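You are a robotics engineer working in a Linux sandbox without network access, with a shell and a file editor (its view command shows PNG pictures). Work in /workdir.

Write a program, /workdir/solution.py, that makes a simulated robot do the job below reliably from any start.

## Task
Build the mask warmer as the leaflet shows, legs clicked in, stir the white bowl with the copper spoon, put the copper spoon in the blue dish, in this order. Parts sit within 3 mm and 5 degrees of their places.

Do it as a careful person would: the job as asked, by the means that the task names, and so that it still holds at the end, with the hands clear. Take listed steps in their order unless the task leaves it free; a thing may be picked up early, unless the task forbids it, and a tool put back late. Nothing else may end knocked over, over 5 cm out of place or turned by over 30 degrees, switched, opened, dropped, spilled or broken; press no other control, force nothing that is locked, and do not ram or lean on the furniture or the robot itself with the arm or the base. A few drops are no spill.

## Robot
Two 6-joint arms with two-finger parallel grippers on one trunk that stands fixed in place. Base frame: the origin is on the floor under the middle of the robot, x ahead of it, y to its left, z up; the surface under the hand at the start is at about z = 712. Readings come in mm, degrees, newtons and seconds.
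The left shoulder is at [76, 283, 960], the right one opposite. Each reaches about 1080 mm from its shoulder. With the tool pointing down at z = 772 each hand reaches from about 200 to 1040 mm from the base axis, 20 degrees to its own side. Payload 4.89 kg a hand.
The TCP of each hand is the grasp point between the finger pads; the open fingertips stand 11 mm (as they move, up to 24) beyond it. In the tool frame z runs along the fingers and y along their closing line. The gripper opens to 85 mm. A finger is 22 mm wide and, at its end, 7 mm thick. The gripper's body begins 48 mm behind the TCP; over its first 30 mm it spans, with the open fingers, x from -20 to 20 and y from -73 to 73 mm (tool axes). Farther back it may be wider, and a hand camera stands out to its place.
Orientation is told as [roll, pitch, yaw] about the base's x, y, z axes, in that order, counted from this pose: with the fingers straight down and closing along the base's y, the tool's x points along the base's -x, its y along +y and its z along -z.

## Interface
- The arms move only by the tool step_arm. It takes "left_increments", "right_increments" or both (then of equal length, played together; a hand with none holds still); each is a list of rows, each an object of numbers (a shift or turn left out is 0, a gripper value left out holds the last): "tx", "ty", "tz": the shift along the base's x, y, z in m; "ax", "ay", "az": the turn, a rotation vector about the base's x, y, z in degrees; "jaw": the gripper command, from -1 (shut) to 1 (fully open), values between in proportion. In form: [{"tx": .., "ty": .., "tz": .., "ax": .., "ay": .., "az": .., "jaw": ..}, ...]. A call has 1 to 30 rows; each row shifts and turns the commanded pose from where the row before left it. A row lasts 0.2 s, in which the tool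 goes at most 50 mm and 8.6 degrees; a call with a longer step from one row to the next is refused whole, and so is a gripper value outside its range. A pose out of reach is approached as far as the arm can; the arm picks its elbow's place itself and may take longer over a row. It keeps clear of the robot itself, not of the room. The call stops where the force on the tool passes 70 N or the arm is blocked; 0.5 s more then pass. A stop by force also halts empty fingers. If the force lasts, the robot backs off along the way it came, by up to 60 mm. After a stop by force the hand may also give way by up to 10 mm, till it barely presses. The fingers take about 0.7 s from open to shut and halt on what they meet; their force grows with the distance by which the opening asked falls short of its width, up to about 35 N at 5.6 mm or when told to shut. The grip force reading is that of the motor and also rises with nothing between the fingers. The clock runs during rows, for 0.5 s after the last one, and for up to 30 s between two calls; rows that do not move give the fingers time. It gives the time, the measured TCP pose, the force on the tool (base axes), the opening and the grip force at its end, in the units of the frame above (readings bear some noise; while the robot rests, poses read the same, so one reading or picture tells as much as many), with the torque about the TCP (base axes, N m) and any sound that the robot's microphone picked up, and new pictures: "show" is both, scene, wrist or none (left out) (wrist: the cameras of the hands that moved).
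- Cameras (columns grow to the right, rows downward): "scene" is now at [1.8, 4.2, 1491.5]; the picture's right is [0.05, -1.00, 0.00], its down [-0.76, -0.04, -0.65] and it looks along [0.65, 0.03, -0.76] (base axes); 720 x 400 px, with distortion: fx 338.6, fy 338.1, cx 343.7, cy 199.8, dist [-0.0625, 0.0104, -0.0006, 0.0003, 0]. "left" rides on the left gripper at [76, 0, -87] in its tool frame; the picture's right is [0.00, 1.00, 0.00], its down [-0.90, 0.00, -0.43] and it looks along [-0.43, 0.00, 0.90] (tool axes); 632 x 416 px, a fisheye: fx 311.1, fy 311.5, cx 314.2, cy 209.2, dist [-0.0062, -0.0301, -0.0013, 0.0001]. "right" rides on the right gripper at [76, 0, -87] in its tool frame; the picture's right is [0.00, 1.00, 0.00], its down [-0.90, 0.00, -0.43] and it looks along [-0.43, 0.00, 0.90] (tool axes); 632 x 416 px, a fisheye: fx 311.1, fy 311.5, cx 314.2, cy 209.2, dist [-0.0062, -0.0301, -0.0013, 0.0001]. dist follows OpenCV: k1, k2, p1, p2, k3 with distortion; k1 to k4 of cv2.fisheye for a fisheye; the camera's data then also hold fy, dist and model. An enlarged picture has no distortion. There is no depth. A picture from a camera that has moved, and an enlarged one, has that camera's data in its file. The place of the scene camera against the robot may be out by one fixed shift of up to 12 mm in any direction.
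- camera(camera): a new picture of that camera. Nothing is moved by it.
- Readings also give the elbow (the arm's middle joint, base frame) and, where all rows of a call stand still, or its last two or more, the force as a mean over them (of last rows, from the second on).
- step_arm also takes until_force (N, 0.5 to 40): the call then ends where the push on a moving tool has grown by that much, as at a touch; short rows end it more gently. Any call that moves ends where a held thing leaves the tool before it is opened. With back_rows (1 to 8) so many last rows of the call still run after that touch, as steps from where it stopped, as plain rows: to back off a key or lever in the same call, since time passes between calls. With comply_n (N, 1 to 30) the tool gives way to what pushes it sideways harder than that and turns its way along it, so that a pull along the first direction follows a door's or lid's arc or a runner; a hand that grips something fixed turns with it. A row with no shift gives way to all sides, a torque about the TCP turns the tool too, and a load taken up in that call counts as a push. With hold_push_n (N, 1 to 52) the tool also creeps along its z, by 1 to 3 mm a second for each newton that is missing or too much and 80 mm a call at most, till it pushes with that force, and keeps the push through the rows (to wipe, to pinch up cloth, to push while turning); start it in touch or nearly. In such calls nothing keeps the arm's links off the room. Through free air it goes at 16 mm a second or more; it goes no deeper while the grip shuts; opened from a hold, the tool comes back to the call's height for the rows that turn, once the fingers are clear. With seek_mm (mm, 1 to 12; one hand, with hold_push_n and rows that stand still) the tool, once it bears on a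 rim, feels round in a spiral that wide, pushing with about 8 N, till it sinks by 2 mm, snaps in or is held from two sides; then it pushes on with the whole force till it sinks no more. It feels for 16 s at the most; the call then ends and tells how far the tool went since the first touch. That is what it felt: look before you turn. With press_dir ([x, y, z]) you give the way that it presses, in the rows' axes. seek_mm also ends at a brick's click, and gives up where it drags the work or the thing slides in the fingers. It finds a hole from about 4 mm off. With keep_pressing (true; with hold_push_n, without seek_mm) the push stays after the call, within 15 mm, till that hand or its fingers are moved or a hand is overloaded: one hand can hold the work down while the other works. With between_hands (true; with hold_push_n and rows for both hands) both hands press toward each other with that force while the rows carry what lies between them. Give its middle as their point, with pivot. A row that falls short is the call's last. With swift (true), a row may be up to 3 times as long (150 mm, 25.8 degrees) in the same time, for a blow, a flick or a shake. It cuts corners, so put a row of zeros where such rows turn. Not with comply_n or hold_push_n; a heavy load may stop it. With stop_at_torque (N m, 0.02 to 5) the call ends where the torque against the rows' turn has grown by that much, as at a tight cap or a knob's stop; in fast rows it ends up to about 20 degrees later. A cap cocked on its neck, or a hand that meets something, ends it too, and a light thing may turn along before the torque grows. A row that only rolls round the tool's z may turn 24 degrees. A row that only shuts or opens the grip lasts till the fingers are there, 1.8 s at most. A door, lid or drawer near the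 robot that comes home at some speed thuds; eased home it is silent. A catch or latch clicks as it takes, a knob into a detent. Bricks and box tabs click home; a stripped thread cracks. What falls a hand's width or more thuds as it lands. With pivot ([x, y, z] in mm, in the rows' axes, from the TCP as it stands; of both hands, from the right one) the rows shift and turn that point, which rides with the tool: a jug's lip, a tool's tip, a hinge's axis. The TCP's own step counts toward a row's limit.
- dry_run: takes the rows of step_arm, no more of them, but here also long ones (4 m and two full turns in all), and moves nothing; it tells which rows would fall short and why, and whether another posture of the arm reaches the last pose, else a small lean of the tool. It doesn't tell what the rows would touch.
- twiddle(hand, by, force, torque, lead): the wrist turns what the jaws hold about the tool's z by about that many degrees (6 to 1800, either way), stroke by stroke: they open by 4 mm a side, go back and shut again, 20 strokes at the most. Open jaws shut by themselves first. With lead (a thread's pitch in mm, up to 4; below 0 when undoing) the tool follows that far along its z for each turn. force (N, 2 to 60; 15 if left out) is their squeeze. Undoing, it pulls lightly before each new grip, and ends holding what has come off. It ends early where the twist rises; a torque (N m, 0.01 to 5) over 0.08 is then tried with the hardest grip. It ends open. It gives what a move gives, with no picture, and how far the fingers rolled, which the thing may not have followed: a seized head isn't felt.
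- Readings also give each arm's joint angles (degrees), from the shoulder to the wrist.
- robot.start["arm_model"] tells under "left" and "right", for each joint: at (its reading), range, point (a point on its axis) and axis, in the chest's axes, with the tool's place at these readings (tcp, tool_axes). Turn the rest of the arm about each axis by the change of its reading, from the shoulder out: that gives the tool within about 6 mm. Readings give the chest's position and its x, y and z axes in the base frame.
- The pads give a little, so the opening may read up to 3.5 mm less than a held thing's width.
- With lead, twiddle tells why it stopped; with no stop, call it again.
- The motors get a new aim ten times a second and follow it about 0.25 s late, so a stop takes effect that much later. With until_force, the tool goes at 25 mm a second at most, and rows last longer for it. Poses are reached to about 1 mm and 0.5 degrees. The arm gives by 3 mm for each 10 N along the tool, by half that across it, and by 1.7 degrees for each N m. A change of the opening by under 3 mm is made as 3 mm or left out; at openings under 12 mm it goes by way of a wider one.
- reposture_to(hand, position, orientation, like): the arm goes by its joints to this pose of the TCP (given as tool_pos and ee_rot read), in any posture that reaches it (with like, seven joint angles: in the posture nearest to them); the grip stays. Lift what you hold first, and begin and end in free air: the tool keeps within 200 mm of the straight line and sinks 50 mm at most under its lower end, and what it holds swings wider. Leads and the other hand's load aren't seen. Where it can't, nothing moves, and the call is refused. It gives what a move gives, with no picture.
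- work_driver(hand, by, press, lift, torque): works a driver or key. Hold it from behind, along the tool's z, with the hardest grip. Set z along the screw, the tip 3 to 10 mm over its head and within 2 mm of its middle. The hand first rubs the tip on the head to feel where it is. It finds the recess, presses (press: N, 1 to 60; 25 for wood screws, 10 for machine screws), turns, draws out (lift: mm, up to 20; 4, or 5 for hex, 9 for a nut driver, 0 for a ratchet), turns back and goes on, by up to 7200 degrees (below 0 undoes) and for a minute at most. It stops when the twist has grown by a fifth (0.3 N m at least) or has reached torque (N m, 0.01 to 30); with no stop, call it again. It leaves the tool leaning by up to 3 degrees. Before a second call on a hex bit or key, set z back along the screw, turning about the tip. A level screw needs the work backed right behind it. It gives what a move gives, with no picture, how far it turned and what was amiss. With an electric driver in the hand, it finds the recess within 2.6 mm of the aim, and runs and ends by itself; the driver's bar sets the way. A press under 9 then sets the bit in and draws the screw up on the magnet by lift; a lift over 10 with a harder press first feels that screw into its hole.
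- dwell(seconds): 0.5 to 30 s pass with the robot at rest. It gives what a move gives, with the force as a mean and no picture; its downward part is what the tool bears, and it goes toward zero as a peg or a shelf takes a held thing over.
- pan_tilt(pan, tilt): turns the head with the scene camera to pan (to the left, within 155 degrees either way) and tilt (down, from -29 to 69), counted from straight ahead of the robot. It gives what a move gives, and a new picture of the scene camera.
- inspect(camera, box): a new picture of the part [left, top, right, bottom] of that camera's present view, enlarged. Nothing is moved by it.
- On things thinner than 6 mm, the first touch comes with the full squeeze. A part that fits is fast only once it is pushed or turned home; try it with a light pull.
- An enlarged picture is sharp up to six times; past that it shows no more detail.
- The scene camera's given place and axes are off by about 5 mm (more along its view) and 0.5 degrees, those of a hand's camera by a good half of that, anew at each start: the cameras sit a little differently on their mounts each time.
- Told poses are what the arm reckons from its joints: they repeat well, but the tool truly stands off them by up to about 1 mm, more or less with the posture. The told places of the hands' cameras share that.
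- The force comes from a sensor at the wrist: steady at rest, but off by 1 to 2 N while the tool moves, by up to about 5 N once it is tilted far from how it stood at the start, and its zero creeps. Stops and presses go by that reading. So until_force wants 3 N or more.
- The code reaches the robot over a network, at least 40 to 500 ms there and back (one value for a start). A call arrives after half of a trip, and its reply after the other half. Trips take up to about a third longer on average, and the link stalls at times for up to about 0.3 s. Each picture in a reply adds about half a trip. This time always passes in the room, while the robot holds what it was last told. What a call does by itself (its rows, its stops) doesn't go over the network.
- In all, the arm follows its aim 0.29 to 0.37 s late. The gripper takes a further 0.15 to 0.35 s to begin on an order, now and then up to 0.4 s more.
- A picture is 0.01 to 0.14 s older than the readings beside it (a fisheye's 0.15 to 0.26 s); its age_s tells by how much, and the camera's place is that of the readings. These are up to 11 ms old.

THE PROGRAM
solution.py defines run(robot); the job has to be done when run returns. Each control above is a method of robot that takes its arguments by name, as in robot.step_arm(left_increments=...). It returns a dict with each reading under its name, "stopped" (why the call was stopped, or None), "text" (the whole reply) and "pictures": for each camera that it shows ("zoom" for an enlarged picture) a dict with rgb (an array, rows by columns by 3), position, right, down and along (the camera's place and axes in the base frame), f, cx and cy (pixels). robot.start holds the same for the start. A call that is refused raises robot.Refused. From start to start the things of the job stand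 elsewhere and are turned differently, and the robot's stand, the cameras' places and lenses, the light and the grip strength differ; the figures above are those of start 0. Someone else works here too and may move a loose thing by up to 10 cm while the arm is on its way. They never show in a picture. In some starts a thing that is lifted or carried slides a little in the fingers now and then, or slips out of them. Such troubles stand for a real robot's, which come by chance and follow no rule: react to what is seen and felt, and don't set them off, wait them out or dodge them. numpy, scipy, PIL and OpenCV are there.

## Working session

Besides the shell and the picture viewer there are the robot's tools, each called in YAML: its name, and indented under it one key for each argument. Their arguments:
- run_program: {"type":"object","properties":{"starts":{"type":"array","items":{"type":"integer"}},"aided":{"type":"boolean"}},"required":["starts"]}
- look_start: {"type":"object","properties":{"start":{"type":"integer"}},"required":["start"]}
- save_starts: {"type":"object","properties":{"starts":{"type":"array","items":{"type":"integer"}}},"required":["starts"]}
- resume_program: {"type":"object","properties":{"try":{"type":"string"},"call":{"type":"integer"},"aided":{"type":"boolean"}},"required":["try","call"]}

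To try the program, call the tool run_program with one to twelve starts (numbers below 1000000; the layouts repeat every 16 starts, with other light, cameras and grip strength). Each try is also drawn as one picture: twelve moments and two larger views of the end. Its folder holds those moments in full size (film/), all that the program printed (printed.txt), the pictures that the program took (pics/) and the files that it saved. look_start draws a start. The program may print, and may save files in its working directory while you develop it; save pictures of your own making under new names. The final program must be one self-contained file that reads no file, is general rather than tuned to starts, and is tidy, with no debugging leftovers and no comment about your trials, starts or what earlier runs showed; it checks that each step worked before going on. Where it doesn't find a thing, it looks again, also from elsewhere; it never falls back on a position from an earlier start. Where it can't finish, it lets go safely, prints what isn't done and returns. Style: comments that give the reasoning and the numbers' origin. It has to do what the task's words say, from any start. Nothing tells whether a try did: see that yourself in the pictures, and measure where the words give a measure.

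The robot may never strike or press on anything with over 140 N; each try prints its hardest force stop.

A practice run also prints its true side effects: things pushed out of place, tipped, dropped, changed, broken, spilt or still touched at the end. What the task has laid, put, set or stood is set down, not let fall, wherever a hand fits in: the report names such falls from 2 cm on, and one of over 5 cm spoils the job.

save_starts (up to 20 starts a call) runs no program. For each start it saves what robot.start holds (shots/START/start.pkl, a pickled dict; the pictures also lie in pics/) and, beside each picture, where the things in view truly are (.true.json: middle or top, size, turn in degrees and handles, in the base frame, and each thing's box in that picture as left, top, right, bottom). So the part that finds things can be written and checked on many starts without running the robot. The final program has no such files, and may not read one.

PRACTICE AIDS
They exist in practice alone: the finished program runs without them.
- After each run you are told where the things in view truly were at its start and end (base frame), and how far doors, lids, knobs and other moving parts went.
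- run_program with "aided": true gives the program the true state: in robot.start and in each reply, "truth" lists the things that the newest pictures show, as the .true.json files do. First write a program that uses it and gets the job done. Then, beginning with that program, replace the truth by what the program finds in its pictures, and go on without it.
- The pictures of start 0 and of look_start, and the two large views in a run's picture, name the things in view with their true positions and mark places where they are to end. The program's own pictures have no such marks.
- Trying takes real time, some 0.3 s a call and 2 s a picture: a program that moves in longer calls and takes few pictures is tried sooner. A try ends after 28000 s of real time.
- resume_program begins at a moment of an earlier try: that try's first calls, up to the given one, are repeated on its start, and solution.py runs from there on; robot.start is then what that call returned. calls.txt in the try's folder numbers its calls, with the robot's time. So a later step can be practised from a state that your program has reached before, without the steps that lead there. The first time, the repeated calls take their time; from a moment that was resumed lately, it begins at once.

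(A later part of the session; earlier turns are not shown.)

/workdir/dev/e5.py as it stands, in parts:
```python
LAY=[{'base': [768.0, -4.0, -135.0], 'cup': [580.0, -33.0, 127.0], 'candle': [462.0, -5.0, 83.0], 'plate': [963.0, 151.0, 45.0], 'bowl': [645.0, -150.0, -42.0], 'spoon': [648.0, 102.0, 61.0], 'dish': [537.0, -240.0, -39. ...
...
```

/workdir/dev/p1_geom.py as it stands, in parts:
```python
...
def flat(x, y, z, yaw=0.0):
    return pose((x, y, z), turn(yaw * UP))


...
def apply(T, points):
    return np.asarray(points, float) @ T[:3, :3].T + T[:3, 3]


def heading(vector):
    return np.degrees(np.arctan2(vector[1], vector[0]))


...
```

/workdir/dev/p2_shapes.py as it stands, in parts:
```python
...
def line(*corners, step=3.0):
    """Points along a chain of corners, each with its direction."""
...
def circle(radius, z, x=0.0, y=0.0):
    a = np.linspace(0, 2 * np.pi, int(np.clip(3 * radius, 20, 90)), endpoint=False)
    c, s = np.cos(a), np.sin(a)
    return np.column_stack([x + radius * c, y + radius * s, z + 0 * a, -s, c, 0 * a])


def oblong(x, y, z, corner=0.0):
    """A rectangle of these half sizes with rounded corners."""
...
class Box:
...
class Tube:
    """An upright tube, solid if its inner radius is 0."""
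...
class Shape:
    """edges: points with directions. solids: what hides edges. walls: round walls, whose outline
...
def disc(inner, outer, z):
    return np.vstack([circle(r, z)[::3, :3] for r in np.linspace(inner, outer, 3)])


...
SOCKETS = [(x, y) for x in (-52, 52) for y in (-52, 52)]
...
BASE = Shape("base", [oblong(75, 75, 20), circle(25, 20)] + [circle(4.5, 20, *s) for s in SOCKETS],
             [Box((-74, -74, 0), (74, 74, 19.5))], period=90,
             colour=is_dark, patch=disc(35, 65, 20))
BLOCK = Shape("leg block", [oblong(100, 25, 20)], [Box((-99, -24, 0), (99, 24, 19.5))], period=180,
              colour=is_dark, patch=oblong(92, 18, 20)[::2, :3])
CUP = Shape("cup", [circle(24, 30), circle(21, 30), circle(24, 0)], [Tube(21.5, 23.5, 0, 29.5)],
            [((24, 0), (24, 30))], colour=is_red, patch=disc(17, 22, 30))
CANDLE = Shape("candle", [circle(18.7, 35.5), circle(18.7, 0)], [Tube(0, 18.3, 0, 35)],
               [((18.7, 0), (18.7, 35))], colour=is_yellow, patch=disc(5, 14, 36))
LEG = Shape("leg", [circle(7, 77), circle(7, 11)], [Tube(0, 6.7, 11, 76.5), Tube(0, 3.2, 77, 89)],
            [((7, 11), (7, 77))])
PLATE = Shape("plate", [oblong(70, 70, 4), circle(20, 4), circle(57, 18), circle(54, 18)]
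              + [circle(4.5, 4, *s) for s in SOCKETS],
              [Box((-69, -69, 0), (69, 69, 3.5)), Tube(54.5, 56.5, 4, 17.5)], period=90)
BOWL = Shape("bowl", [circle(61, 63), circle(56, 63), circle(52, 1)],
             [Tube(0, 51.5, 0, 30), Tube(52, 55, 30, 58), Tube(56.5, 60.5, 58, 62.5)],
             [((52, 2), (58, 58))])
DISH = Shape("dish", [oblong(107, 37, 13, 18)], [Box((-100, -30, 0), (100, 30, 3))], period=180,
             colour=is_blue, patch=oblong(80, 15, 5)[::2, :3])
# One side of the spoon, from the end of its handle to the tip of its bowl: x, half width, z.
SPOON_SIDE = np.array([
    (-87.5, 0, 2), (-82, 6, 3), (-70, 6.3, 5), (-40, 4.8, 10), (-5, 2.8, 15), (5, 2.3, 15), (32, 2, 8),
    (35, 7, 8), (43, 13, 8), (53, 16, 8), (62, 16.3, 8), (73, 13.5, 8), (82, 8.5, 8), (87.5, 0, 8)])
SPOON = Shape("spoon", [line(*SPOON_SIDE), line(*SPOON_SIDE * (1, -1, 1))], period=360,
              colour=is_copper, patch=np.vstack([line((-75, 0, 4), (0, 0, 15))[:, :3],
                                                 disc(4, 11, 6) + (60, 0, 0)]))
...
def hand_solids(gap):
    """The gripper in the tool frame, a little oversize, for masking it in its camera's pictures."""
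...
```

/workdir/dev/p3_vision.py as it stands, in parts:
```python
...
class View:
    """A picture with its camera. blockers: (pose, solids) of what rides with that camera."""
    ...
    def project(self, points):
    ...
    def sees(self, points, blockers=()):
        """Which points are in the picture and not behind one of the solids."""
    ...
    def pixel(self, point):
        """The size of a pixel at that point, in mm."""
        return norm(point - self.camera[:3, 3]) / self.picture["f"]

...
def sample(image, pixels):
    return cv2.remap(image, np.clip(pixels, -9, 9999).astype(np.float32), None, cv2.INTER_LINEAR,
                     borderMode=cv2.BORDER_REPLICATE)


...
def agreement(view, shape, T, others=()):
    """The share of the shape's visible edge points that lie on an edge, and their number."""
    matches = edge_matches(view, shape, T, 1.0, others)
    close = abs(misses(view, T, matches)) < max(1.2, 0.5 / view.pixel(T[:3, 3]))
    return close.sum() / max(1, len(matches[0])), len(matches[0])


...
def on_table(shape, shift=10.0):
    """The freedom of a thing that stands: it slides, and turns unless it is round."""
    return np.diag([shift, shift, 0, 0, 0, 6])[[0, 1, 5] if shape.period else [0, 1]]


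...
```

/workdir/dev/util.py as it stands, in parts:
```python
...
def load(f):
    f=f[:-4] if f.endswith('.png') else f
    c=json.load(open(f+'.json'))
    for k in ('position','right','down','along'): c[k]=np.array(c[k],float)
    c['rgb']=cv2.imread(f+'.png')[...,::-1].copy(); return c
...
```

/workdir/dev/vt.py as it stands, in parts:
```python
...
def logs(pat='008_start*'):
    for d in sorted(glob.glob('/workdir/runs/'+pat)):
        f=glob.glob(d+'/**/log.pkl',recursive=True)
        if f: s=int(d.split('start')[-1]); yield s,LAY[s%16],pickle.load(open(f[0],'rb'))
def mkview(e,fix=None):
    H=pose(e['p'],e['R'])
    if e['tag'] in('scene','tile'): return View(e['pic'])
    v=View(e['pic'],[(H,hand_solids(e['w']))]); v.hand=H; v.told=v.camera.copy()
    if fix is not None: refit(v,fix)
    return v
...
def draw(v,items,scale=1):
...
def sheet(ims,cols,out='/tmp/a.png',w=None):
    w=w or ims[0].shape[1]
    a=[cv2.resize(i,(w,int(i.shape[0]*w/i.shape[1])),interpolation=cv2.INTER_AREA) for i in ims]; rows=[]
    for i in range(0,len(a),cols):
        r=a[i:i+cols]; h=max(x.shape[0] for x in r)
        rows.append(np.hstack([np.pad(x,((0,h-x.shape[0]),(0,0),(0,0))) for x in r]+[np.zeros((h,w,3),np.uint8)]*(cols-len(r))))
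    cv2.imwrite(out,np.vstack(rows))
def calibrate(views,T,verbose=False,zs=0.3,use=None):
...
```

run_program:
  starts: [22,21]
  aided: true

```text
start 22: the program ran to its end; ended at 124 s after 83 calls; force stops 0; side effects: none; picture: runs/009_start22/film.png
truly, at the start (base frame, mm): red candle cup middle [394.0, -53.0, 727.0], turned -57.0 degrees; beeswax candle middle [433.0, 25.0, 732.0], turned 4.0 degrees; warming plate middle [803.0, 92.0, 721.0], turned -146.0 degrees; white bowl middle [547.0, -179.0, 744.0], turned 115.0 degrees; brass leg middle [767.0, 299.0, 765.0], turned -31.0 degrees; brass leg middle [741.0, 256.0, 765.0], turned -31.0 degrees; brass leg middle [715.0, 213.0, 765.0], turned -31.0 degrees; brass leg middle [690.0, 170.0, 765.0], turned -31.0 degrees; copper spoon middle [578.0, 76.0, 720.0], turned 41.0 degrees; blue dish top [367.0, -253.0, 715.0], turned -43.0 degrees; leaflet middle [783.0, -269.0, 845.0], turned -129.0 degrees; leg block middle [728.0, 234.0, 722.0], turned -121.0 degrees; second window handle middle [696.0, -688.0, 1077.0], turned to 0.0 degrees (shut 0.0, open 90.0); warmer base middle [662.0, -40.0, 722.0], turned -135.0 degrees; blue dish middle [367.0, -253.0, 719.0], turned -43.0 degrees; flat oil bottle middle [406.0, -424.0, 721.0], turned -55.0 degrees
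truly, at the end (base frame, mm): red candle cup middle [394.0, -53.0, 727.0], turned -57.0 degrees; beeswax candle middle [433.0, 25.0, 732.0], turned 4.0 degrees; warming plate middle [803.0, 92.0, 721.0], turned -146.0 degrees; white bowl middle [547.0, -179.0, 744.0], turned 115.0 degrees; brass leg middle [767.0, 299.0, 765.0], turned -31.0 degrees; brass leg middle [741.0, 256.0, 765.0], turned -31.0 degrees; brass leg middle [715.0, 213.0, 765.0], turned -31.0 degrees; brass leg middle [690.0, 170.0, 765.0], turned -31.0 degrees; copper spoon middle [578.0, 76.0, 720.0], turned 41.0 degrees; blue dish top [367.0, -253.0, 715.0], turned -43.0 degrees; blue dish middle [367.0, -253.0, 719.0], turned -43.0 degrees; honey tin middle [276.0, -312.0, 722.0], turned -135.0 degrees; wrapped shea bar middle [340.0, -368.0, 722.0], turned -127.0 degrees; flat oil bottle middle [406.0, -424.0, 721.0], turned -55.0 degrees; pink gift box inner wall middle [260.0, -456.0, 713.0], turned to 0.0 degrees (shut 90.0, open 0.0); pink gift box wall top middle [241.0, -475.0, 713.0], turned to -0.0 degrees (shut 90.0, open 0.0)
truly, parts that move: second window handle turns from 0 (shut) to 90 (open) degrees: 0 at the start, 0 to 0 on the way, 0 at the end; pink gift box left front ear turns from 90 (shut) to 0 (open) degrees: -0 at the start, -0 to -0 on the way, -0 at the end; pink gift box left side turns from 90 (shut) to 0 (open) degrees: 0 at the start, 0 to 0 on the way, 0 at the end; pink gift box inner wall turns from 90 (shut) to 0 (open) degrees: 0 at the start, 0 to 0 on the way, 0 at the end; pink gift box wall top turns from 90 (shut) to 0 (open) degrees: -0 at the start, -0 to -0 on the way, -0 at the end

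start 21: the program ran to its end; ended at 148 s after 83 calls; force stops 0; side effects: none; picture: runs/009_start21/film.png
truly, at the start (base frame, mm): red candle cup middle [396.0, -48.0, 727.0], turned 104.0 degrees; beeswax candle middle [502.0, 161.0, 732.0], turned 141.0 degrees; warming plate middle [808.0, 85.0, 721.0], turned -137.0 degrees; white bowl middle [537.0, -183.0, 744.0], turned 62.0 degrees; brass leg middle [781.0, 356.0, 765.0], turned -25.0 degrees; brass leg middle [760.0, 311.0, 765.0], turned -25.0 degrees; brass leg middle [739.0, 265.0, 765.0], turned -25.0 degrees; brass leg middle [718.0, 220.0, 765.0], turned -25.0 degrees; copper spoon middle [557.0, 87.0, 720.0], turned 44.0 degrees; blue dish top [386.0, -249.0, 715.0], turned -41.0 degrees; warmer base middle [626.0, -4.0, 722.0], turned -135.0 degrees; leaflet middle [857.0, -153.0, 845.0], turned -136.0 degrees; leg block middle [749.0, 288.0, 722.0], turned -115.0 degrees; blue dish middle [386.0, -249.0, 719.0], turned -41.0 degrees
truly, at the end (base frame, mm): red candle cup middle [396.0, -48.0, 727.0], turned 104.0 degrees; beeswax candle middle [502.0, 161.0, 732.0], turned 141.0 degrees; warming plate middle [808.0, 85.0, 721.0], turned -137.0 degrees; white bowl middle [537.0, -183.0, 744.0], turned 62.0 degrees; brass leg middle [781.0, 356.0, 765.0], turned -25.0 degrees; brass leg middle [760.0, 311.0, 765.0], turned -25.0 degrees; brass leg middle [739.0, 265.0, 765.0], turned -25.0 degrees; brass leg middle [718.0, 220.0, 765.0], turned -25.0 degrees; copper spoon middle [557.0, 87.0, 720.0], turned 44.0 degrees; blue dish top [386.0, -249.0, 715.0], turned -41.0 degrees; blue dish middle [386.0, -249.0, 719.0], turned -41.0 degrees; wrapped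 shea bar middle [305.0, -333.0, 722.0], turned -127.0 degrees; honey tin middle [241.0, -276.0, 722.0], turned -135.0 degrees; flat oil bottle middle [371.0, -389.0, 721.0], turned -55.0 degrees; pink gift box inner wall middle [225.0, -420.0, 713.0], turned to 0.0 degrees (shut 90.0, open 0.0); pink gift box wall top middle [206.0, -439.0, 713.0], turned to -0.0 degrees (shut 90.0, open 0.0)
truly, parts that move: second window handle turns from 0 (shut) to 90 (open) degrees: 0 at the start, 0 to 0 on the way, 0 at the end; second window sash turns from 0 (shut) to 80 (open) degrees: 0 at the start, 0 to 0 on the way, 0 at the end; pink gift box left front ear turns from 90 (shut) to 0 (open) degrees: -0 at the start, -0 to -0 on the way, -0 at the end; pink gift box inner wall turns from 90 (shut) to 0 (open) degrees: 0 at the start, 0 to 0 on the way, 0 at the end; pink gift box wall top turns from 90 (shut) to 0 (open) degrees: -0 at the start, -0 to -0 on the way, -0 at the end
```

```bash
cd /workdir/dev; cat > /tmp/m2.py <<'E'
exec(open('/workdir/dev/vt.py').read())
D={}
for s,L,log in logs('009_start*'):
    fix,T=calibrate([mkview(e) for e in log if e['tag']=='cal'],flat(*L['base'][:2],712,L['base'][2]),False); print(s,fix.round(2))
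    for name,sh in (('candle',CANDLE),('plate',PLATE),('bowl',BOWL),('spoon',SPOON),('dish',DISH),('legs',BLOCK)):
        vs=[mkview(e,fix) for e in log if e['tag']==name]; l=L['block' if name=='legs' else name]
        T=fit(vs,sh,flat(*l[:2],712,l[2]),on_table(sh,2),windows=(2,1,1))
        print('  ',name,(T[:2,3]-l[:2]).round(1),[round(float(agreement(v,sh,T)[0]),2) for v in vs])
        D[s,name]=(vs,sh,T)
def crop(v,im,P,half,scale):
    u=v.project(np.array(P,float)); h=int(half/v.pixel(np.array(P,float))); x,y=np.int32(u)
    im=np.pad(im,((h*scale,h*scale),(h*scale,h*scale),(0,0)))
    return im[(y)*scale:(y+2*h)*scale,(x)*scale:(x+2*h)*scale]
if __name__=='__main__':
    vs,sh,T=D[22,'plate']
    ims=[crop(v,draw(v,[(sh,T)],2),T[:3,3],100,2) for v in vs[:2]]
    sheet(ims,2,w=900)
E
python /tmp/m2.py
```

```text
21 [ 0.28 -0.53  4.33  0.03  0.21 -0.03]
   candle [0.9 0.1] [0.54, 0.5, 0.5]
   plate [ 0.2 -0. ] [0.64, 0.67, 0.71, 0.71]
   bowl [ 0.6 -0. ] [0.61, 0.52, 0.72]
   spoon [1.1 0.2] [0.73, 0.77, 0.61, 0.68]
   dish [-0.   0.2] [0.9, 0.87, 0.85]
   legs [0.4 0.4] [0.96, 0.9, 0.9]
22 [-1.11 -0.54  6.13  0.22 -0.   -0.02]
   candle [-0.3 -0.6] [0.63, 0.53, 0.5]
   plate [ 0.1 -0.7] [0.6, 0.45, 0.76, 0.72]
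   bowl [-0.1 -0.3] [0.43, 0.53, 0.74]
   spoon [1.  0.2] [0.76, 0.77, 0.69, 0.72]
   dish [-0.7  0. ] [0.76, 0.72, 0.95]
   legs [-0.1 -0.5] [0.94, 0.91, 0.74]
```

View /tmp/a.png

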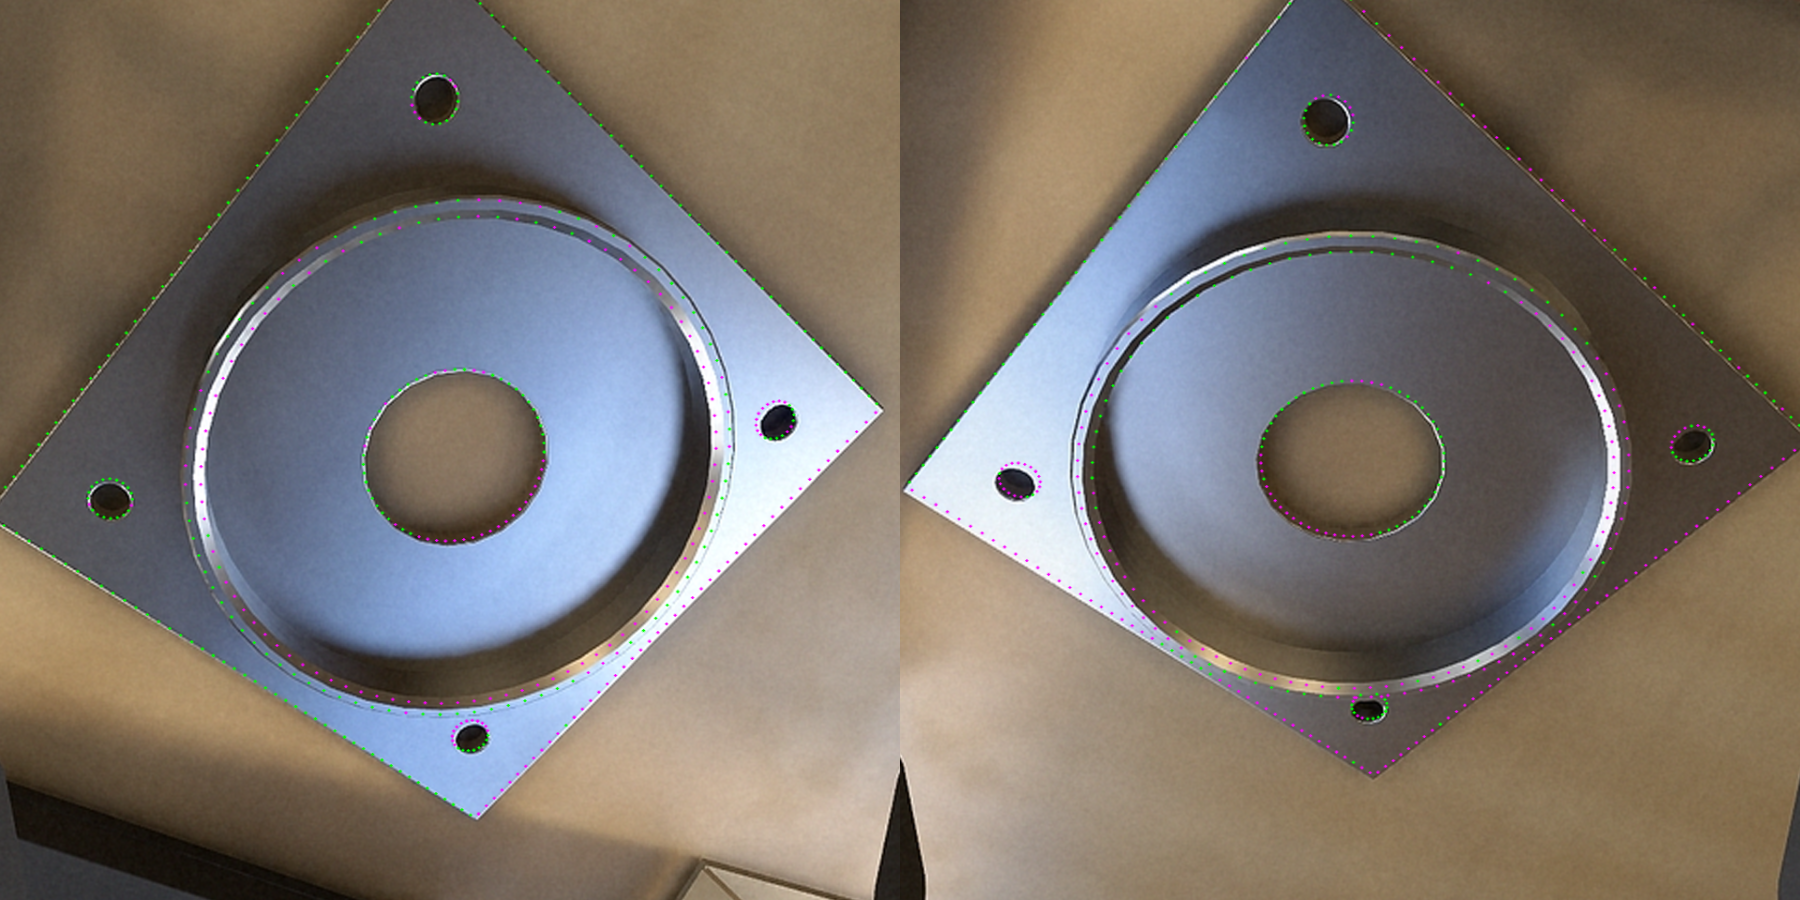

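```bash
cd /workdir/dev; cat > /tmp/m3.py <<'E'
__name__='x'
exec(open('/tmp/m2.py').read())
pickle.dump({k:([ (v.picture,v.camera,v.hand) for v in vs],T) for k,(vs,sh,T) in D.items()},open('/workdir/dev/geo.pkl','wb'))
E
python /tmp/m3.py >/dev/null
cat > geo.py <<'E'
exec(open('/workdir/dev/vt.py').read())
G={}
for k,(vs,T) in pickle.load(open('/workdir/dev/geo.pkl','rb')).items():
    o=[]
    for p,c,h in vs:
        v=View(p,[(h,hand_solids(85))]); v.camera=c; o.append(v)
    G[k]=[o,T]
def crop(v,im,P,half,scale):
    u=v.project(np.array(P,float)); h=int(half/v.pixel(np.array(P,float))); x,y=np.int32(u)
    im=np.pad(im,((h*scale,h*scale),(h*scale,h*scale),(0,0)))
    return im[(y)*scale:(y+2*h)*scale,(x)*scale:(x+2*h)*scale]
def scan(name,make,A,B,solids=(),top=6):
    """edge strength of make(a,b) over all views"""
    S=np.zeros((len(A),len(B)))
    for (s,n),(vs,T) in G.items():
        if n!=name: continue
        for v in vs:
            for i,a in enumerate(A):
                for j,b in enumerate(B):
                    rows=make(a,b); P=apply(T,rows[:,:3]); ok=v.sees(P,[(T,solids)])
                    px=v.project(P); al=v.project(apply(T,rows[:,:3]+.1*rows[:,3:]))-px; nn=al[:,::-1]*(1,-1)/norm(al,axis=1,keepdims=True)
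                    g=norm(sample(v.logs,(px+.5*nn)[None])-sample(v.logs,(px-.5*nn)[None]),axis=2)[0]
                    S[i,j]+=np.sqrt(g[ok]).mean()
    from scipy.ndimage import maximum_filter
    pk=np.argwhere(S==maximum_filter(S,3)); pk=sorted(pk,key=lambda p:-S[tuple(p)])[:top]
    print(name,[(round(float(A[i]),1),round(float(B[j]),1),round(float(S[i,j]),2)) for i,j in pk],'bg',np.median(S).round(2))
E
cat > /tmp/m4.py <<'E'
exec(open('/workdir/dev/geo.py').read())
ar=np.arange
for it in range(2):
    scan('plate',lambda a,b:oblong(a,a,b),ar(69,72,.25),ar(0,8,.5),top=2)
    scan('plate',lambda a,b:np.vstack([circle(a,b,*s) for s in SOCKETS]),ar(3,5.5,.25),ar(0,8,.5),top=2)
    scan('plate',lambda a,b:circle(a,b),ar(18,22,.25),ar(0,8,.5),top=2)
    scan('plate',lambda a,b:circle(a,b),ar(51,60,.25),ar(13,22,.5))
    break
scan('candle',lambda a,b:circle(a,b),ar(16,21,.25),ar(32,40,.5),top=3)
scan('candle',lambda a,b:circle(a,b),ar(16,21,.25),ar(-2,4,.5),[Tube(0,18,3,35)],top=3)
scan('bowl',lambda a,b:circle(a,b),ar(53,64,.25),ar(58,68,.5))
scan('bowl',lambda a,b:circle(a,b),ar(46,58,.5),ar(-1,40,1),[Tube(53,55,30,58),Tube(56.5,60.5,58,62.5)])
scan('dish',lambda a,b:oblong(70+a,a,b,18),ar(30,40,.5),ar(6,18,1))
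E
python /tmp/m4.py
```

```text
plate [(70.0, 5.0, 3.82)] bg 2.04
plate [(4.0, 5.0, 5.64)] bg 3.06
plate [(20.0, 5.0, 4.06), (18.8, 0.5, 2.37)] bg 2.17
plate [(53.5, 16.0, 4.31), (55.5, 18.5, 4.1), (57.5, 15.0, 3.23), (58.2, 17.5, 2.82), (56.2, 13.0, 2.4), (51.0, 13.0, 1.26)] bg 2.1
candle [(19.0, 39.5, 1.42), (17.8, 39.5, 0.88), (19.5, 32.5, 0.75)] bg 0.69
candle [(19.0, 1.5, 1.62), (18.8, 0.5, 1.61), (19.2, 2.5, 1.6)] bg nan
bowl [(61.2, 63.0, 2.87), (59.0, 64.5, 1.98), (53.5, 58.5, 1.48), (57.0, 63.0, 1.42), (54.0, 67.0, 1.28), (56.2, 64.0, 1.24)] bg 1.05
bowl [(49.0, 22.0, 2.53), (53.0, 14.0, 1.63), (47.5, -1.0, 1.41), (56.5, 8.0, 1.4), (49.5, -1.0, 1.27), (51.0, 5.0, 1.25)] bg nan
dish [(34.0, 13.0, 2.68), (37.0, 13.0, 2.51), (37.0, 7.0, 2.44), (36.0, 9.0, 2.4), (38.0, 10.0, 2.4), (35.0, 16.0, 2.4)] bg 1.91<string>:23: RuntimeWarning: Mean of empty slice.
numpy/_core/_methods.py:144: RuntimeWarning: invalid value encountered in divide
  ret = ret.dtype.type(ret / rcount)
```

```bash
cd /workdir/dev; cat > /tmp/m4.py <<'E'
exec(open('/workdir/dev/geo.py').read())
ar=np.arange
scan('candle',lambda a,b:circle(a,b),ar(16,21,.2),ar(37,43,.25),top=4)
B=Shape("bowl", [circle(61.2, 63), circle(51, 1)],[Tube(0, 50.5, 0, 30), Tube(52, 55, 30, 58), Tube(56.5, 60.5, 58, 62.5)])
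ims=[]
for s in (22,21):
    vs,T=G[s,'bowl']
    ims+=[crop(v,draw(v,[(B,T)],2),T[:3,3]+40*UP,78,2) for v in vs[::2]]
sheet(ims,2,w=760)
E
python /tmp/m4.py
```

```text
candle [(18.8, 39.0, 1.42), (18.0, 41.0, 1.35), (19.8, 42.0, 0.81), (17.4, 38.5, 0.78)] bg 0.69
```

View /tmp/a.png

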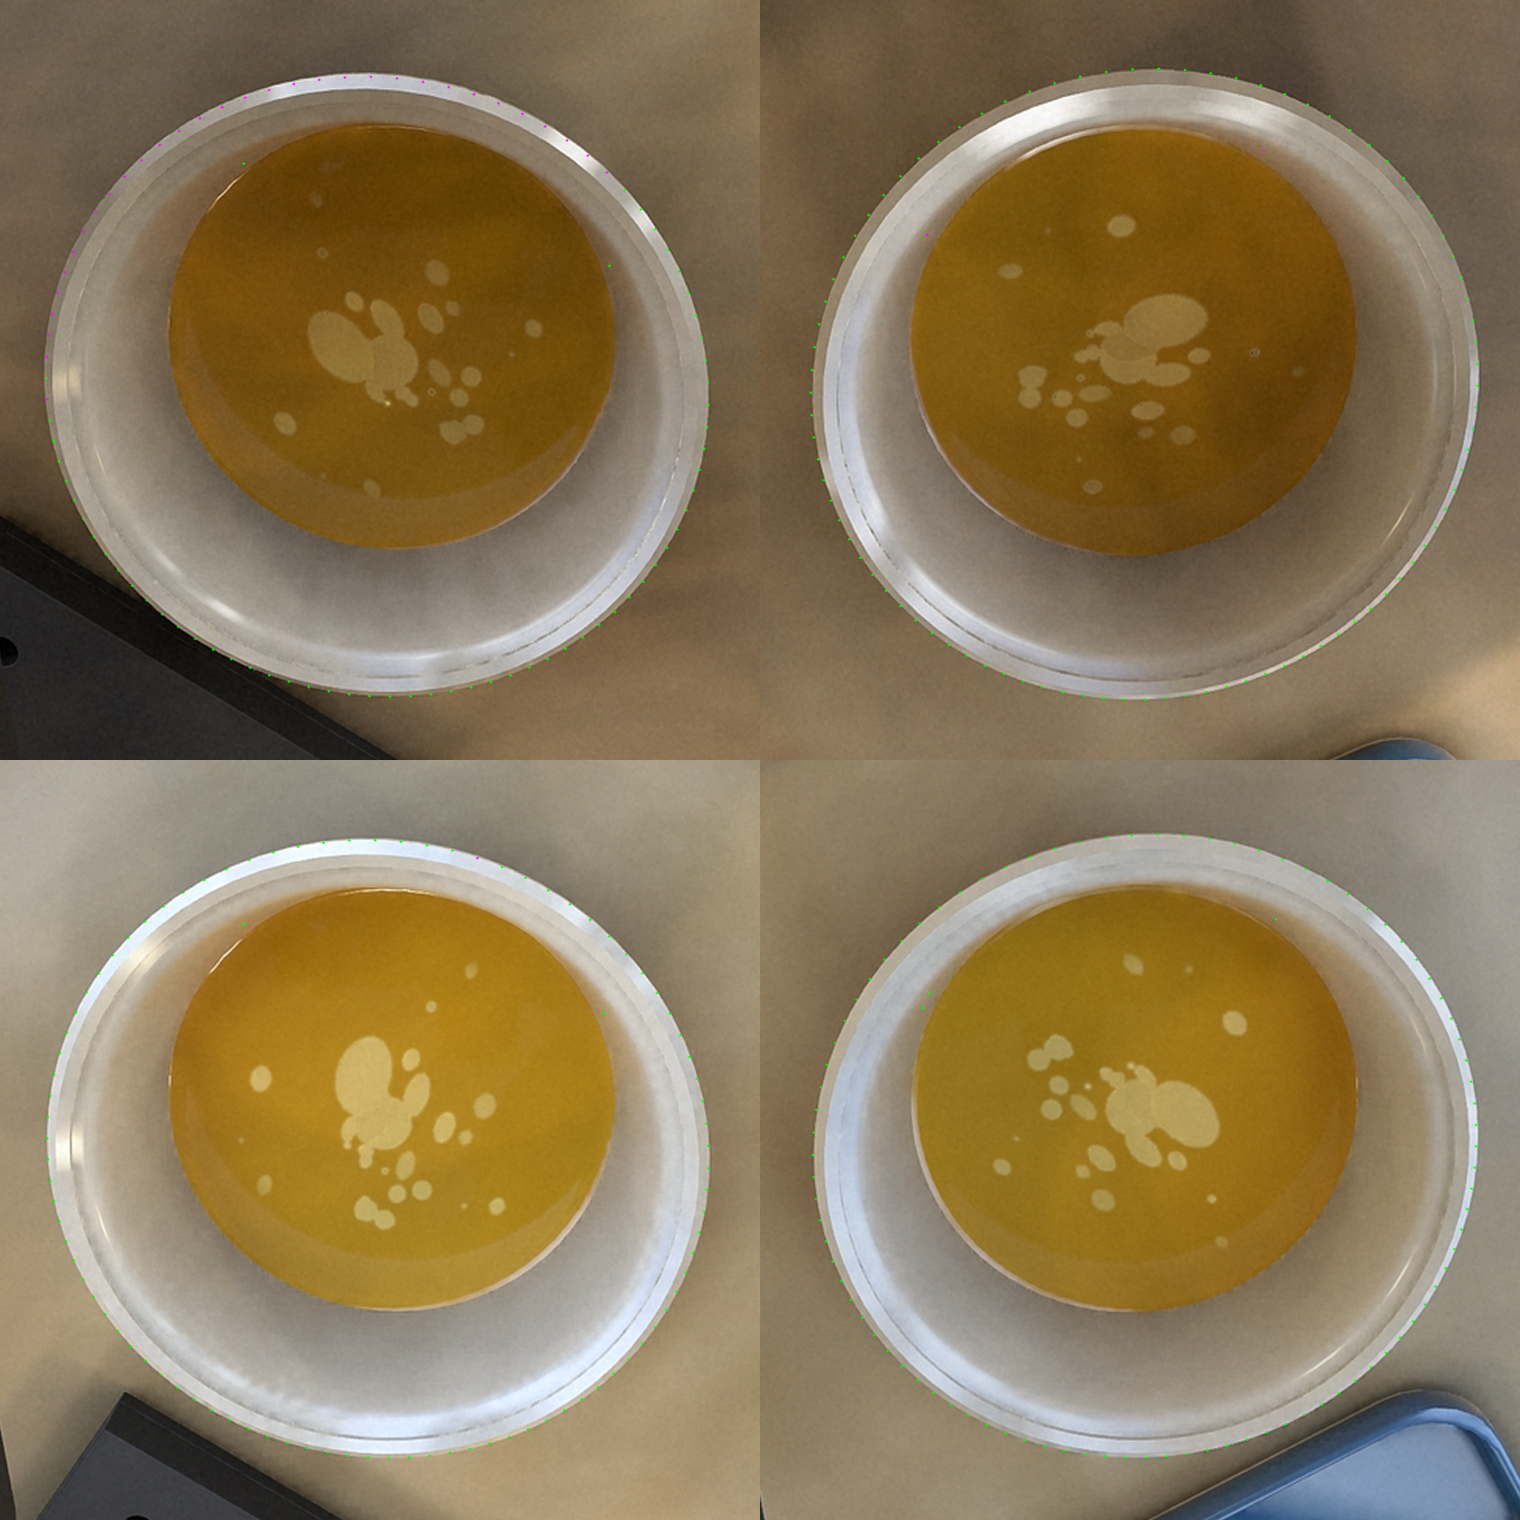

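```bash
cd /workdir/dev; cat > /tmp/m4.py <<'E'
exec(open('/workdir/dev/geo.py').read())
ar=np.arange
LAYS={22:LAY[6],21:LAY[5]}
for s in (21,22):
    l=LAYS[s]['spoon']; print(G[s,'spoon'][1][:3,3],heading(G[s,'spoon'][1][:,0])-l[2])
for x in (-82,-75,-65,-55,-45,-35,-25,-15,-5,5,15,25,31):
    print(x,end=' ')
    scan('spoon',lambda a,b:np.vstack([line((x-4,a,b),(x+4,a,b),step=1),line((x-4,-a,b),(x+4,-a,b),step=1)]),ar(1,9,.25),ar(0,18,.5),top=1)
def ell(cx,a,b,z0,sl):
    t=np.linspace(0,2*np.pi,41); return line(*[(cx+a*np.cos(u),b*np.sin(u),z0+sl*a*np.cos(u)) for u in t])
scan('spoon',lambda a,b:ell(60,27,a,b,0),ar(14,19,.25),ar(3,14,.5),top=2)
scan('spoon',lambda a,b:ell(a,b,16.3,8,0),ar(56,64,.5),ar(24,30,.5),top=2)
ims=[]
vs,T=G[22,'spoon']
ims+=[crop(v,draw(v,[(SPOON,T)],2),T[:3,3],95,2) for v in vs[:2]]
vs,T=G[22,'legs']
for v in vs[::2]:
    ims+=[crop(v,draw(v,[(BLOCK,T)]+[(LEG,T@flat(x,y,9)) for x,y in SLOTS],2),T[:3,3]+50*UP,105,2)]
sheet(ims,2,w=800)
E
python /tmp/m4.py
```

```text
[558.06281064  87.1901071  712.        ] 0.009482315009357478
[578.95923922  76.21250538 712.        ] -0.3561370149423979
-82 spoon [(6.2, 0.0, 3.76)] bg 1.81
-75 spoon [(6.2, 4.0, 4.37)] bg 2.17
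-65 spoon [(6.0, 5.0, 4.49)] bg 2.28
-55 spoon [(5.5, 6.5, 4.46)] bg 2.37
-45 spoon [(5.0, 8.0, 4.28)] bg 2.49
-35 spoon [(4.0, 10.5, 4.66)] bg 2.58
-25 spoon [(3.5, 11.5, 5.0)] bg 2.39
-15 spoon [(3.2, 13.0, 4.96)] bg 2.14
-5 spoon [(2.8, 15.0, 5.38)] bg 1.8
5 spoon [(2.5, 15.0, 4.68)] bg 1.62
15 spoon [(2.0, 14.5, 5.31)] bg 1.62
25 spoon [(1.2, 11.5, 4.06)] bg 1.54
31 spoon [(2.8, 8.5, 3.99)] bg 1.66
spoon [(16.5, 7.5, 2.77), (14.5, 3.0, 2.11)] bg 2.0
spoon [(60.0, 26.0, 2.98), (62.5, 29.0, 1.97)] bg 2.17
```

View /tmp/a.png

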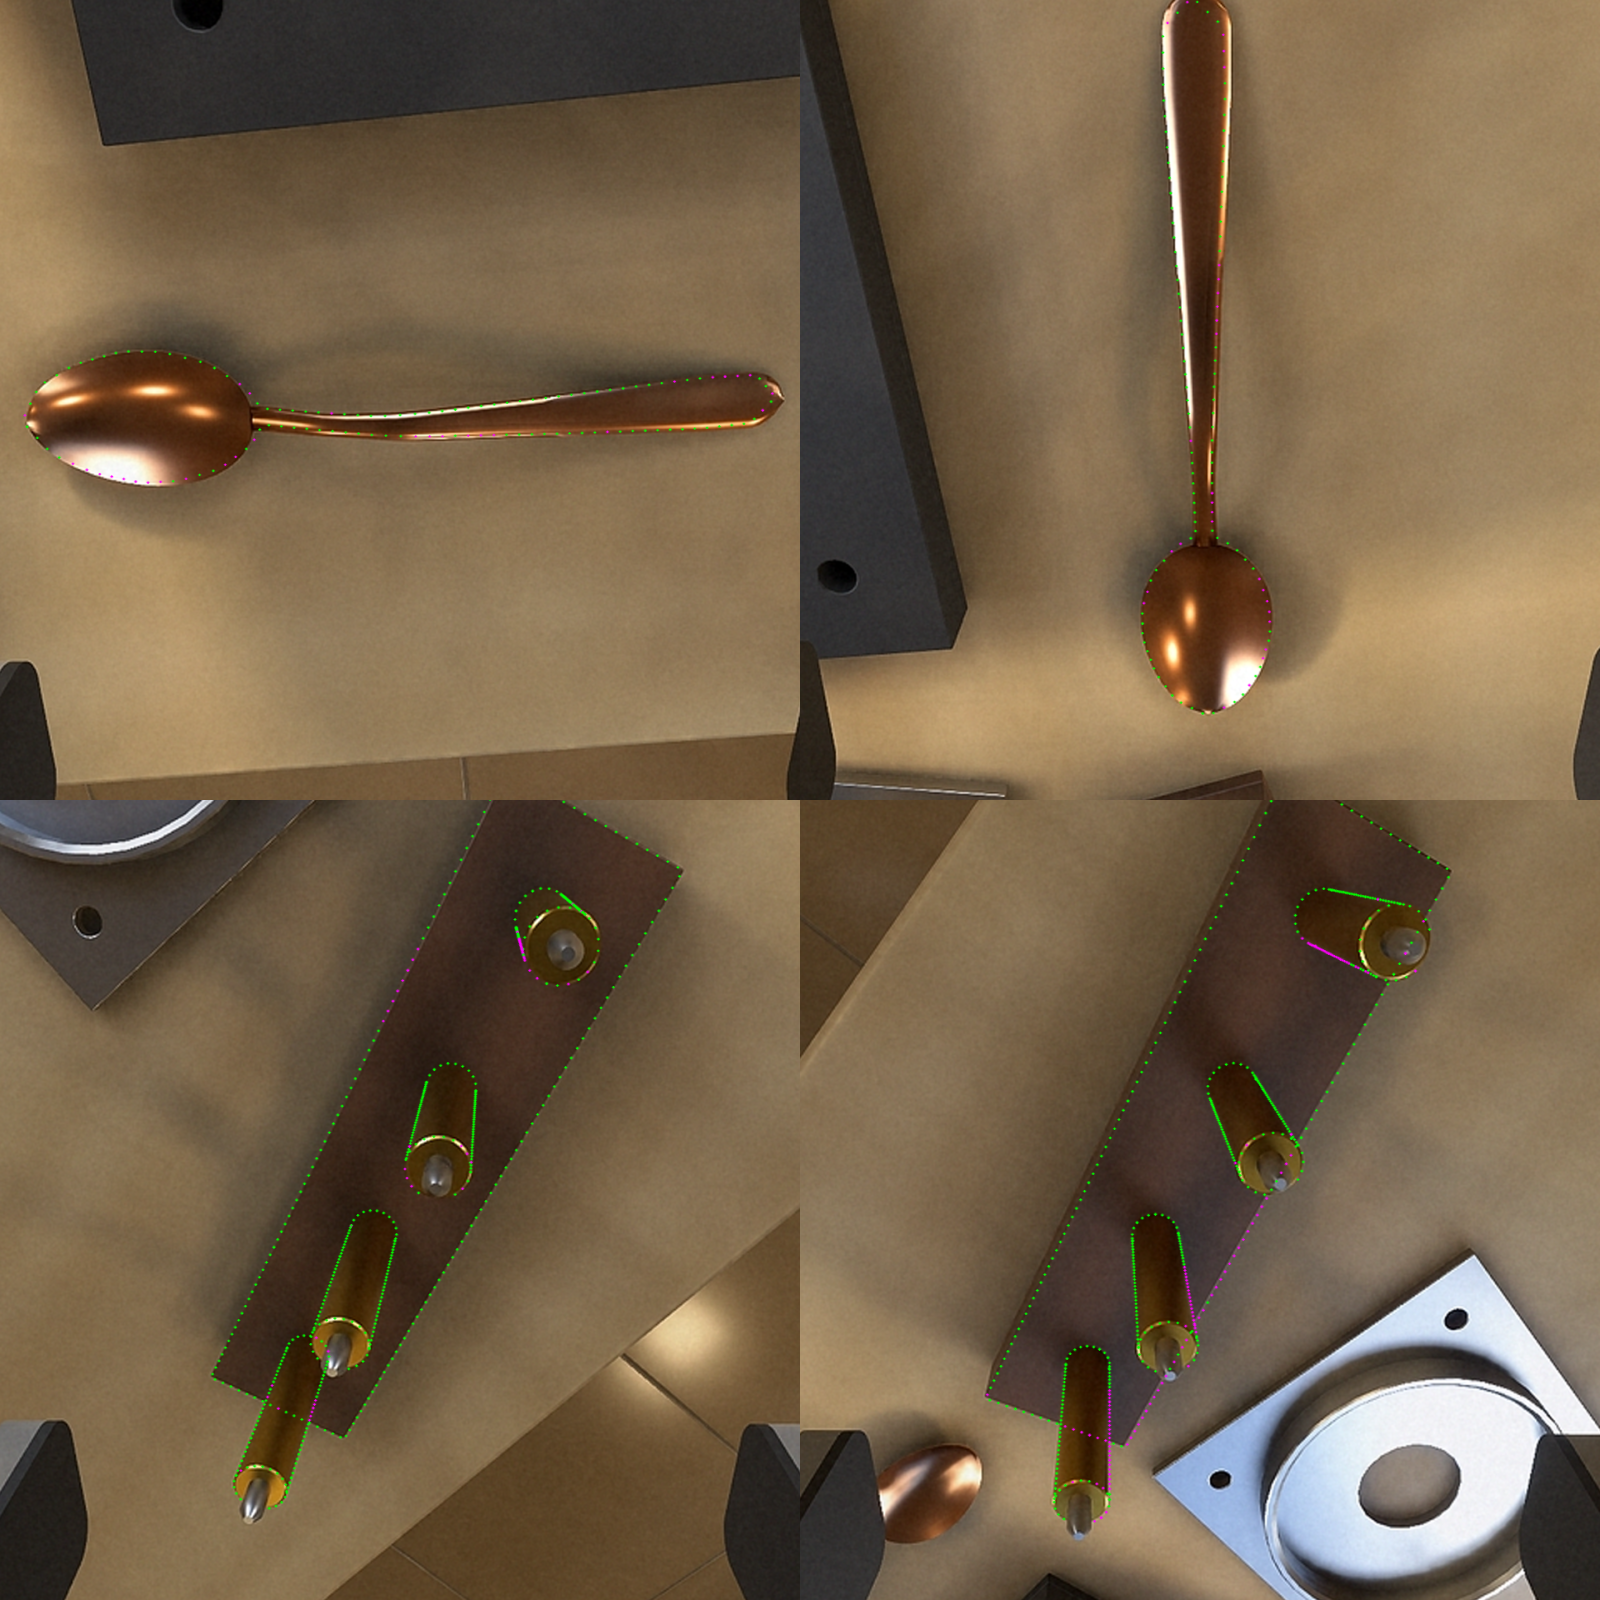

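```bash
cd /workdir/dev; python - <<'E'
s=open('p2_shapes.py').read()
s=s.replace('''CANDLE = Shape("candle", [circle(18.7, 35.5), circle(18.7, 0)], [Tube(0, 18.3, 0, 35)],
               [((18.7, 0), (18.7, 35))], colour=is_yellow, patch=disc(5, 14, 36))''','''CANDLE = Shape("candle", [circle(18.9, 39.3), circle(18.9, 1)], [Tube(0, 18.4, 0, 39)],
               [((19, 1), (19, 39))], colour=is_yellow, patch=disc(5, 14, 40))''')
s=s.replace('''PLATE = Shape("plate", [oblong(70, 70, 4), circle(20, 4), circle(57, 18), circle(54, 18)]
              + [circle(4.5, 4, *s) for s in SOCKETS],
              [Box((-69, -69, 0), (69, 69, 3.5)), Tube(54.5, 56.5, 4, 17.5)], period=90)
BOWL = Shape("bowl", [circle(61, 63), circle(56, 63), circle(52, 1)],
             [Tube(0, 51.5, 0, 30), Tube(52, 55, 30, 58), Tube(56.5, 60.5, 58, 62.5)],
             [((52, 2), (58, 58))])''','''PLATE = Shape("plate", [oblong(70, 70, 5), circle(20, 5), circle(55.5, 18.5), circle(53.5, 16)]
              + [circle(4, 5, *s) for s in SOCKETS],
              [Box((-69, -69, 0), (69, 69, 4.5)), Tube(54.5, 57.5, 5, 17.5)], period=90)
BOWL = Shape("bowl", [circle(61.2, 63), circle(59, 64.5), circle(49, 22)],
             [Tube(0, 51, 0, 20), Tube(51.5, 54, 20, 45), Tube(54, 57, 45, 58), Tube(56.5, 60.5, 58, 62.5)],
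             colour=is_yellow, patch=disc(30, 44, 22))''')
i=s.index('SPOON_SIDE = '); j=s.index('SPOON = ')
s=s[:i]+'''SPOON_SIDE = np.array([
    (-87.5, 0, 2), (-85, 4.2, 2), (-80, 6.2, 2.5), (-64, 6, 5), (-44, 5, 8), (-24, 3.5, 11.8), (-4, 2.8, 15),
    (16, 2, 14.5), (26, 2, 11), (34.5, 2, 8), (37, 7, 8), (44, 12.8, 8), (53, 15.9, 8), (62, 16.5, 8),
    (73, 14, 8), (82, 8.5, 8), (87.5, 0, 8)])
'''+s[j:]
open('p2_shapes.py','w').write(s)
E
cat >> vt.py <<'E'
def stitch(pics):
    a=pics[0]; f=a['f']; 
    x0=max(p['cx']*f/p['f'] for p in pics); y0=max(p['cy']*f/p['f'] for p in pics)
    return [(p['f'],p['cx'],p['cy'],p['rgb'].shape,p.get('model'),np.round(p['along'],3)) for p in pics]
E
cat > /tmp/m5.py <<'E'
exec(open('/workdir/dev/vt.py').read())
fixes=pickle.load(open('/workdir/dev/fixes.pkl','rb'))
np.set_printoptions(linewidth=200,suppress=True)
rows={}
for s,L,log in logs():
    if s==16: print(stitch([e['pic'] for e in log if e['tag']=='tile']))
    for name,sh in (('cup',CUP),('candle',CANDLE),('bowl',BOWL),('spoon',SPOON),('dish',DISH),('legs',BLOCK),('cal',BASE)):
        v=mkview([e for e in log if e['tag']==name][0],fixes[s]); l=L[{'legs':'block','cal':'base'}.get(name,name)]
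        T=flat(*l[:2],712,l[2]); P=apply(T,sh.patch); P=P[v.sees(P)]
        c=sample(v.logs,v.project(P)[None])[0]; bg=np.median(v.logs[::4,::4].reshape(-1,3),0)
        d=c-bg; f=np.c_[d.mean(1),d[:,0]-d[:,1],d[:,1]-d[:,2]]
        rows.setdefault(name,[]).append((s,np.percentile(f,[25,75],0).T.round(2).tolist(),(np.exp(bg)-20).round()))
for n,r in rows.items():
    print(n)
    for x in r: print('  ',x[0],[[round(a,2) for a in b] for b in x[1]],x[2])
E
python /tmp/m5.py; ls /workdir/runs
```

```text
[(1017.8, 766.4, 295.2, (399, 720, 3), None, array([ 0.662, -0.018, -0.749])), (1010.1, 766.1, -58.7, (399, 720, 3), None, array([ 0.662, -0.018, -0.749])), (1024.6, 47.2, 295.2, (399, 720, 3), None, array([ 0.662, -0.018, -0.749])), (1017.3, 47.2, -58.8, (399, 720, 3), None, array([ 0.662, -0.018, -0.749]))]
cup
   16 [[-1.18, -0.43], [0.31, 0.7], [-0.16, 0.15]] [193. 174. 141.]
   18 [[-1.38, -0.52], [0.42, 0.75], [-0.06, 0.18]] [211. 180. 147.]
   21 [[-1.32, -0.48], [0.2, 0.73], [-0.19, 0.25]] [173. 159. 137.]
   22 [[-1.25, -0.47], [0.33, 0.69], [-0.08, 0.17]] [146. 126. 103.]
   27 [[-1.09, -0.38], [0.32, 0.69], [-0.18, 0.17]] [160. 134. 109.]
   29 [[-1.43, -0.54], [0.28, 0.73], [-0.15, 0.19]] [215. 190. 152.]
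candle
   16 [[0.09, 0.09], [-0.05, -0.04], [0.17, 0.18]] [223. 206. 164.]
   18 [[0.11, 0.15], [-0.01, 0.01], [0.2, 0.22]] [195. 171. 141.]
   21 [[0.1, 0.11], [0.03, 0.03], [0.25, 0.27]] [177. 157. 121.]
   22 [[0.19, 0.21], [0.02, 0.03], [0.24, 0.29]] [133. 112.  86.]
   27 [[0.21, 0.21], [-0.12, -0.11], [0.2, 0.22]] [205. 180. 158.]
   29 [[0.16, 0.17], [-0.11, -0.1], [0.02, 0.05]] [225. 202. 162.]
bowl
   16 [[-0.23, 0.14], [0.05, 0.17], [-0.02, 0.64]] [169. 158. 132.]
   18 [[-0.16, 0.33], [-0.02, 0.15], [-0.02, 0.67]] [172. 150. 130.]
   21 [[-0.35, 0.21], [-0.02, 0.14], [-0.1, 0.64]] [158. 144. 125.]
   22 [[-0.27, 0.12], [-0.03, 0.16], [-0.22, 0.55]] [119.  99.  78.]
   27 [[-0.3, 0.24], [-0.03, 0.12], [-0.1, 0.5]] [185. 166. 146.]
   29 [[-0.27, 0.23], [-0.05, 0.14], [-0.09, 0.67]] [180. 159. 129.]
spoon
   16 [[-1.09, 0.19], [-0.08, 0.34], [-0.12, 0.26]] [228. 207. 164.]
   18 [[-0.91, 0.37], [-0.13, 0.3], [-0.16, 0.23]] [188. 162. 133.]
   21 [[-0.6, 0.16], [0.12, 0.33], [-0.03, 0.25]] [175. 156. 120.]
   22 [[-0.64, -0.43], [0.16, 0.3], [-0.04, 0.22]] [134. 111.  83.]
   27 [[-1.05, -0.71], [0.24, 0.35], [0.09, 0.22]] [230. 203. 162.]
   29 [[-0.79, -0.45], [0.25, 0.32], [0.13, 0.2]] [185. 163. 127.]
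dish
   16 [[-0.02, 0.13], [-0.26, -0.19], [-0.35, -0.29]] [188. 186. 161.]
   18 [[-0.01, 0.2], [-0.25, -0.2], [-0.35, -0.28]] [180. 165. 142.]
   21 [[0.0, 0.1], [-0.28, -0.26], [-0.35, -0.34]] [164. 155. 137.]
   22 [[-0.02, 0.07], [-0.37, -0.32], [-0.39, -0.34]] [143. 130. 111.]
   27 [[-0.14, 0.01], [-0.33, -0.28], [-0.39, -0.32]] [230. 211. 180.]
   29 [[0.02, 0.05], [-0.18, -0.16], [-0.27, -0.25]] [215. 205. 172.]
legs
   16 [[-0.58, -0.29], [0.08, 0.15], [-0.06, 0.03]] [137. 120.  93.]
   18 [[-0.78, -0.45], [0.11, 0.18], [-0.11, 0.02]] [176. 152. 120.]
   21 [[-0.73, -0.56], [0.1, 0.19], [-0.16, 0.02]] [170. 150. 113.]
   22 [[-0.63, -0.41], [0.05, 0.16], [-0.13, 0.05]] [112.  92.  69.]
   27 [[-0.67, -0.43], [0.08, 0.16], [-0.15, 0.04]] [147. 124.  98.]
   29 [[-0.69, -0.39], [0.13, 0.23], [-0.07, 0.08]] [194. 169. 127.]
cal
   16 [[-0.34, -0.29], [-0.13, -0.11], [-0.26, -0.23]] [158. 146. 118.]
   18 [[-0.42, -0.36], [-0.13, -0.1], [-0.23, -0.2]] [160. 140. 117.]
   21 [[-0.36, -0.31], [-0.18, -0.15], [-0.3, -0.26]] [139. 121.  98.]
   22 [[-0.33, -0.28], [-0.16, -0.13], [-0.26, -0.22]] [101.  85.  65.]
   27 [[-0.37, -0.33], [-0.13, -0.11], [-0.26, -0.22]] [166. 147. 122.]
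   29 [[-0.35, -0.27], [-0.12, -0.1], [-0.23, -0.2]] [172. 154. 122.]
002_start0
003_start0
004_start0
005_start0
006_start0
007_start16
007_start17
007_start18
007_start19
007_start20
007_start21
007_start22
007_start23
007_start24
007_start25
007_start26
007_start27
008_start16
008_start18
008_start21
008_start22
008_start27
008_start29
009_start21
009_start22
```

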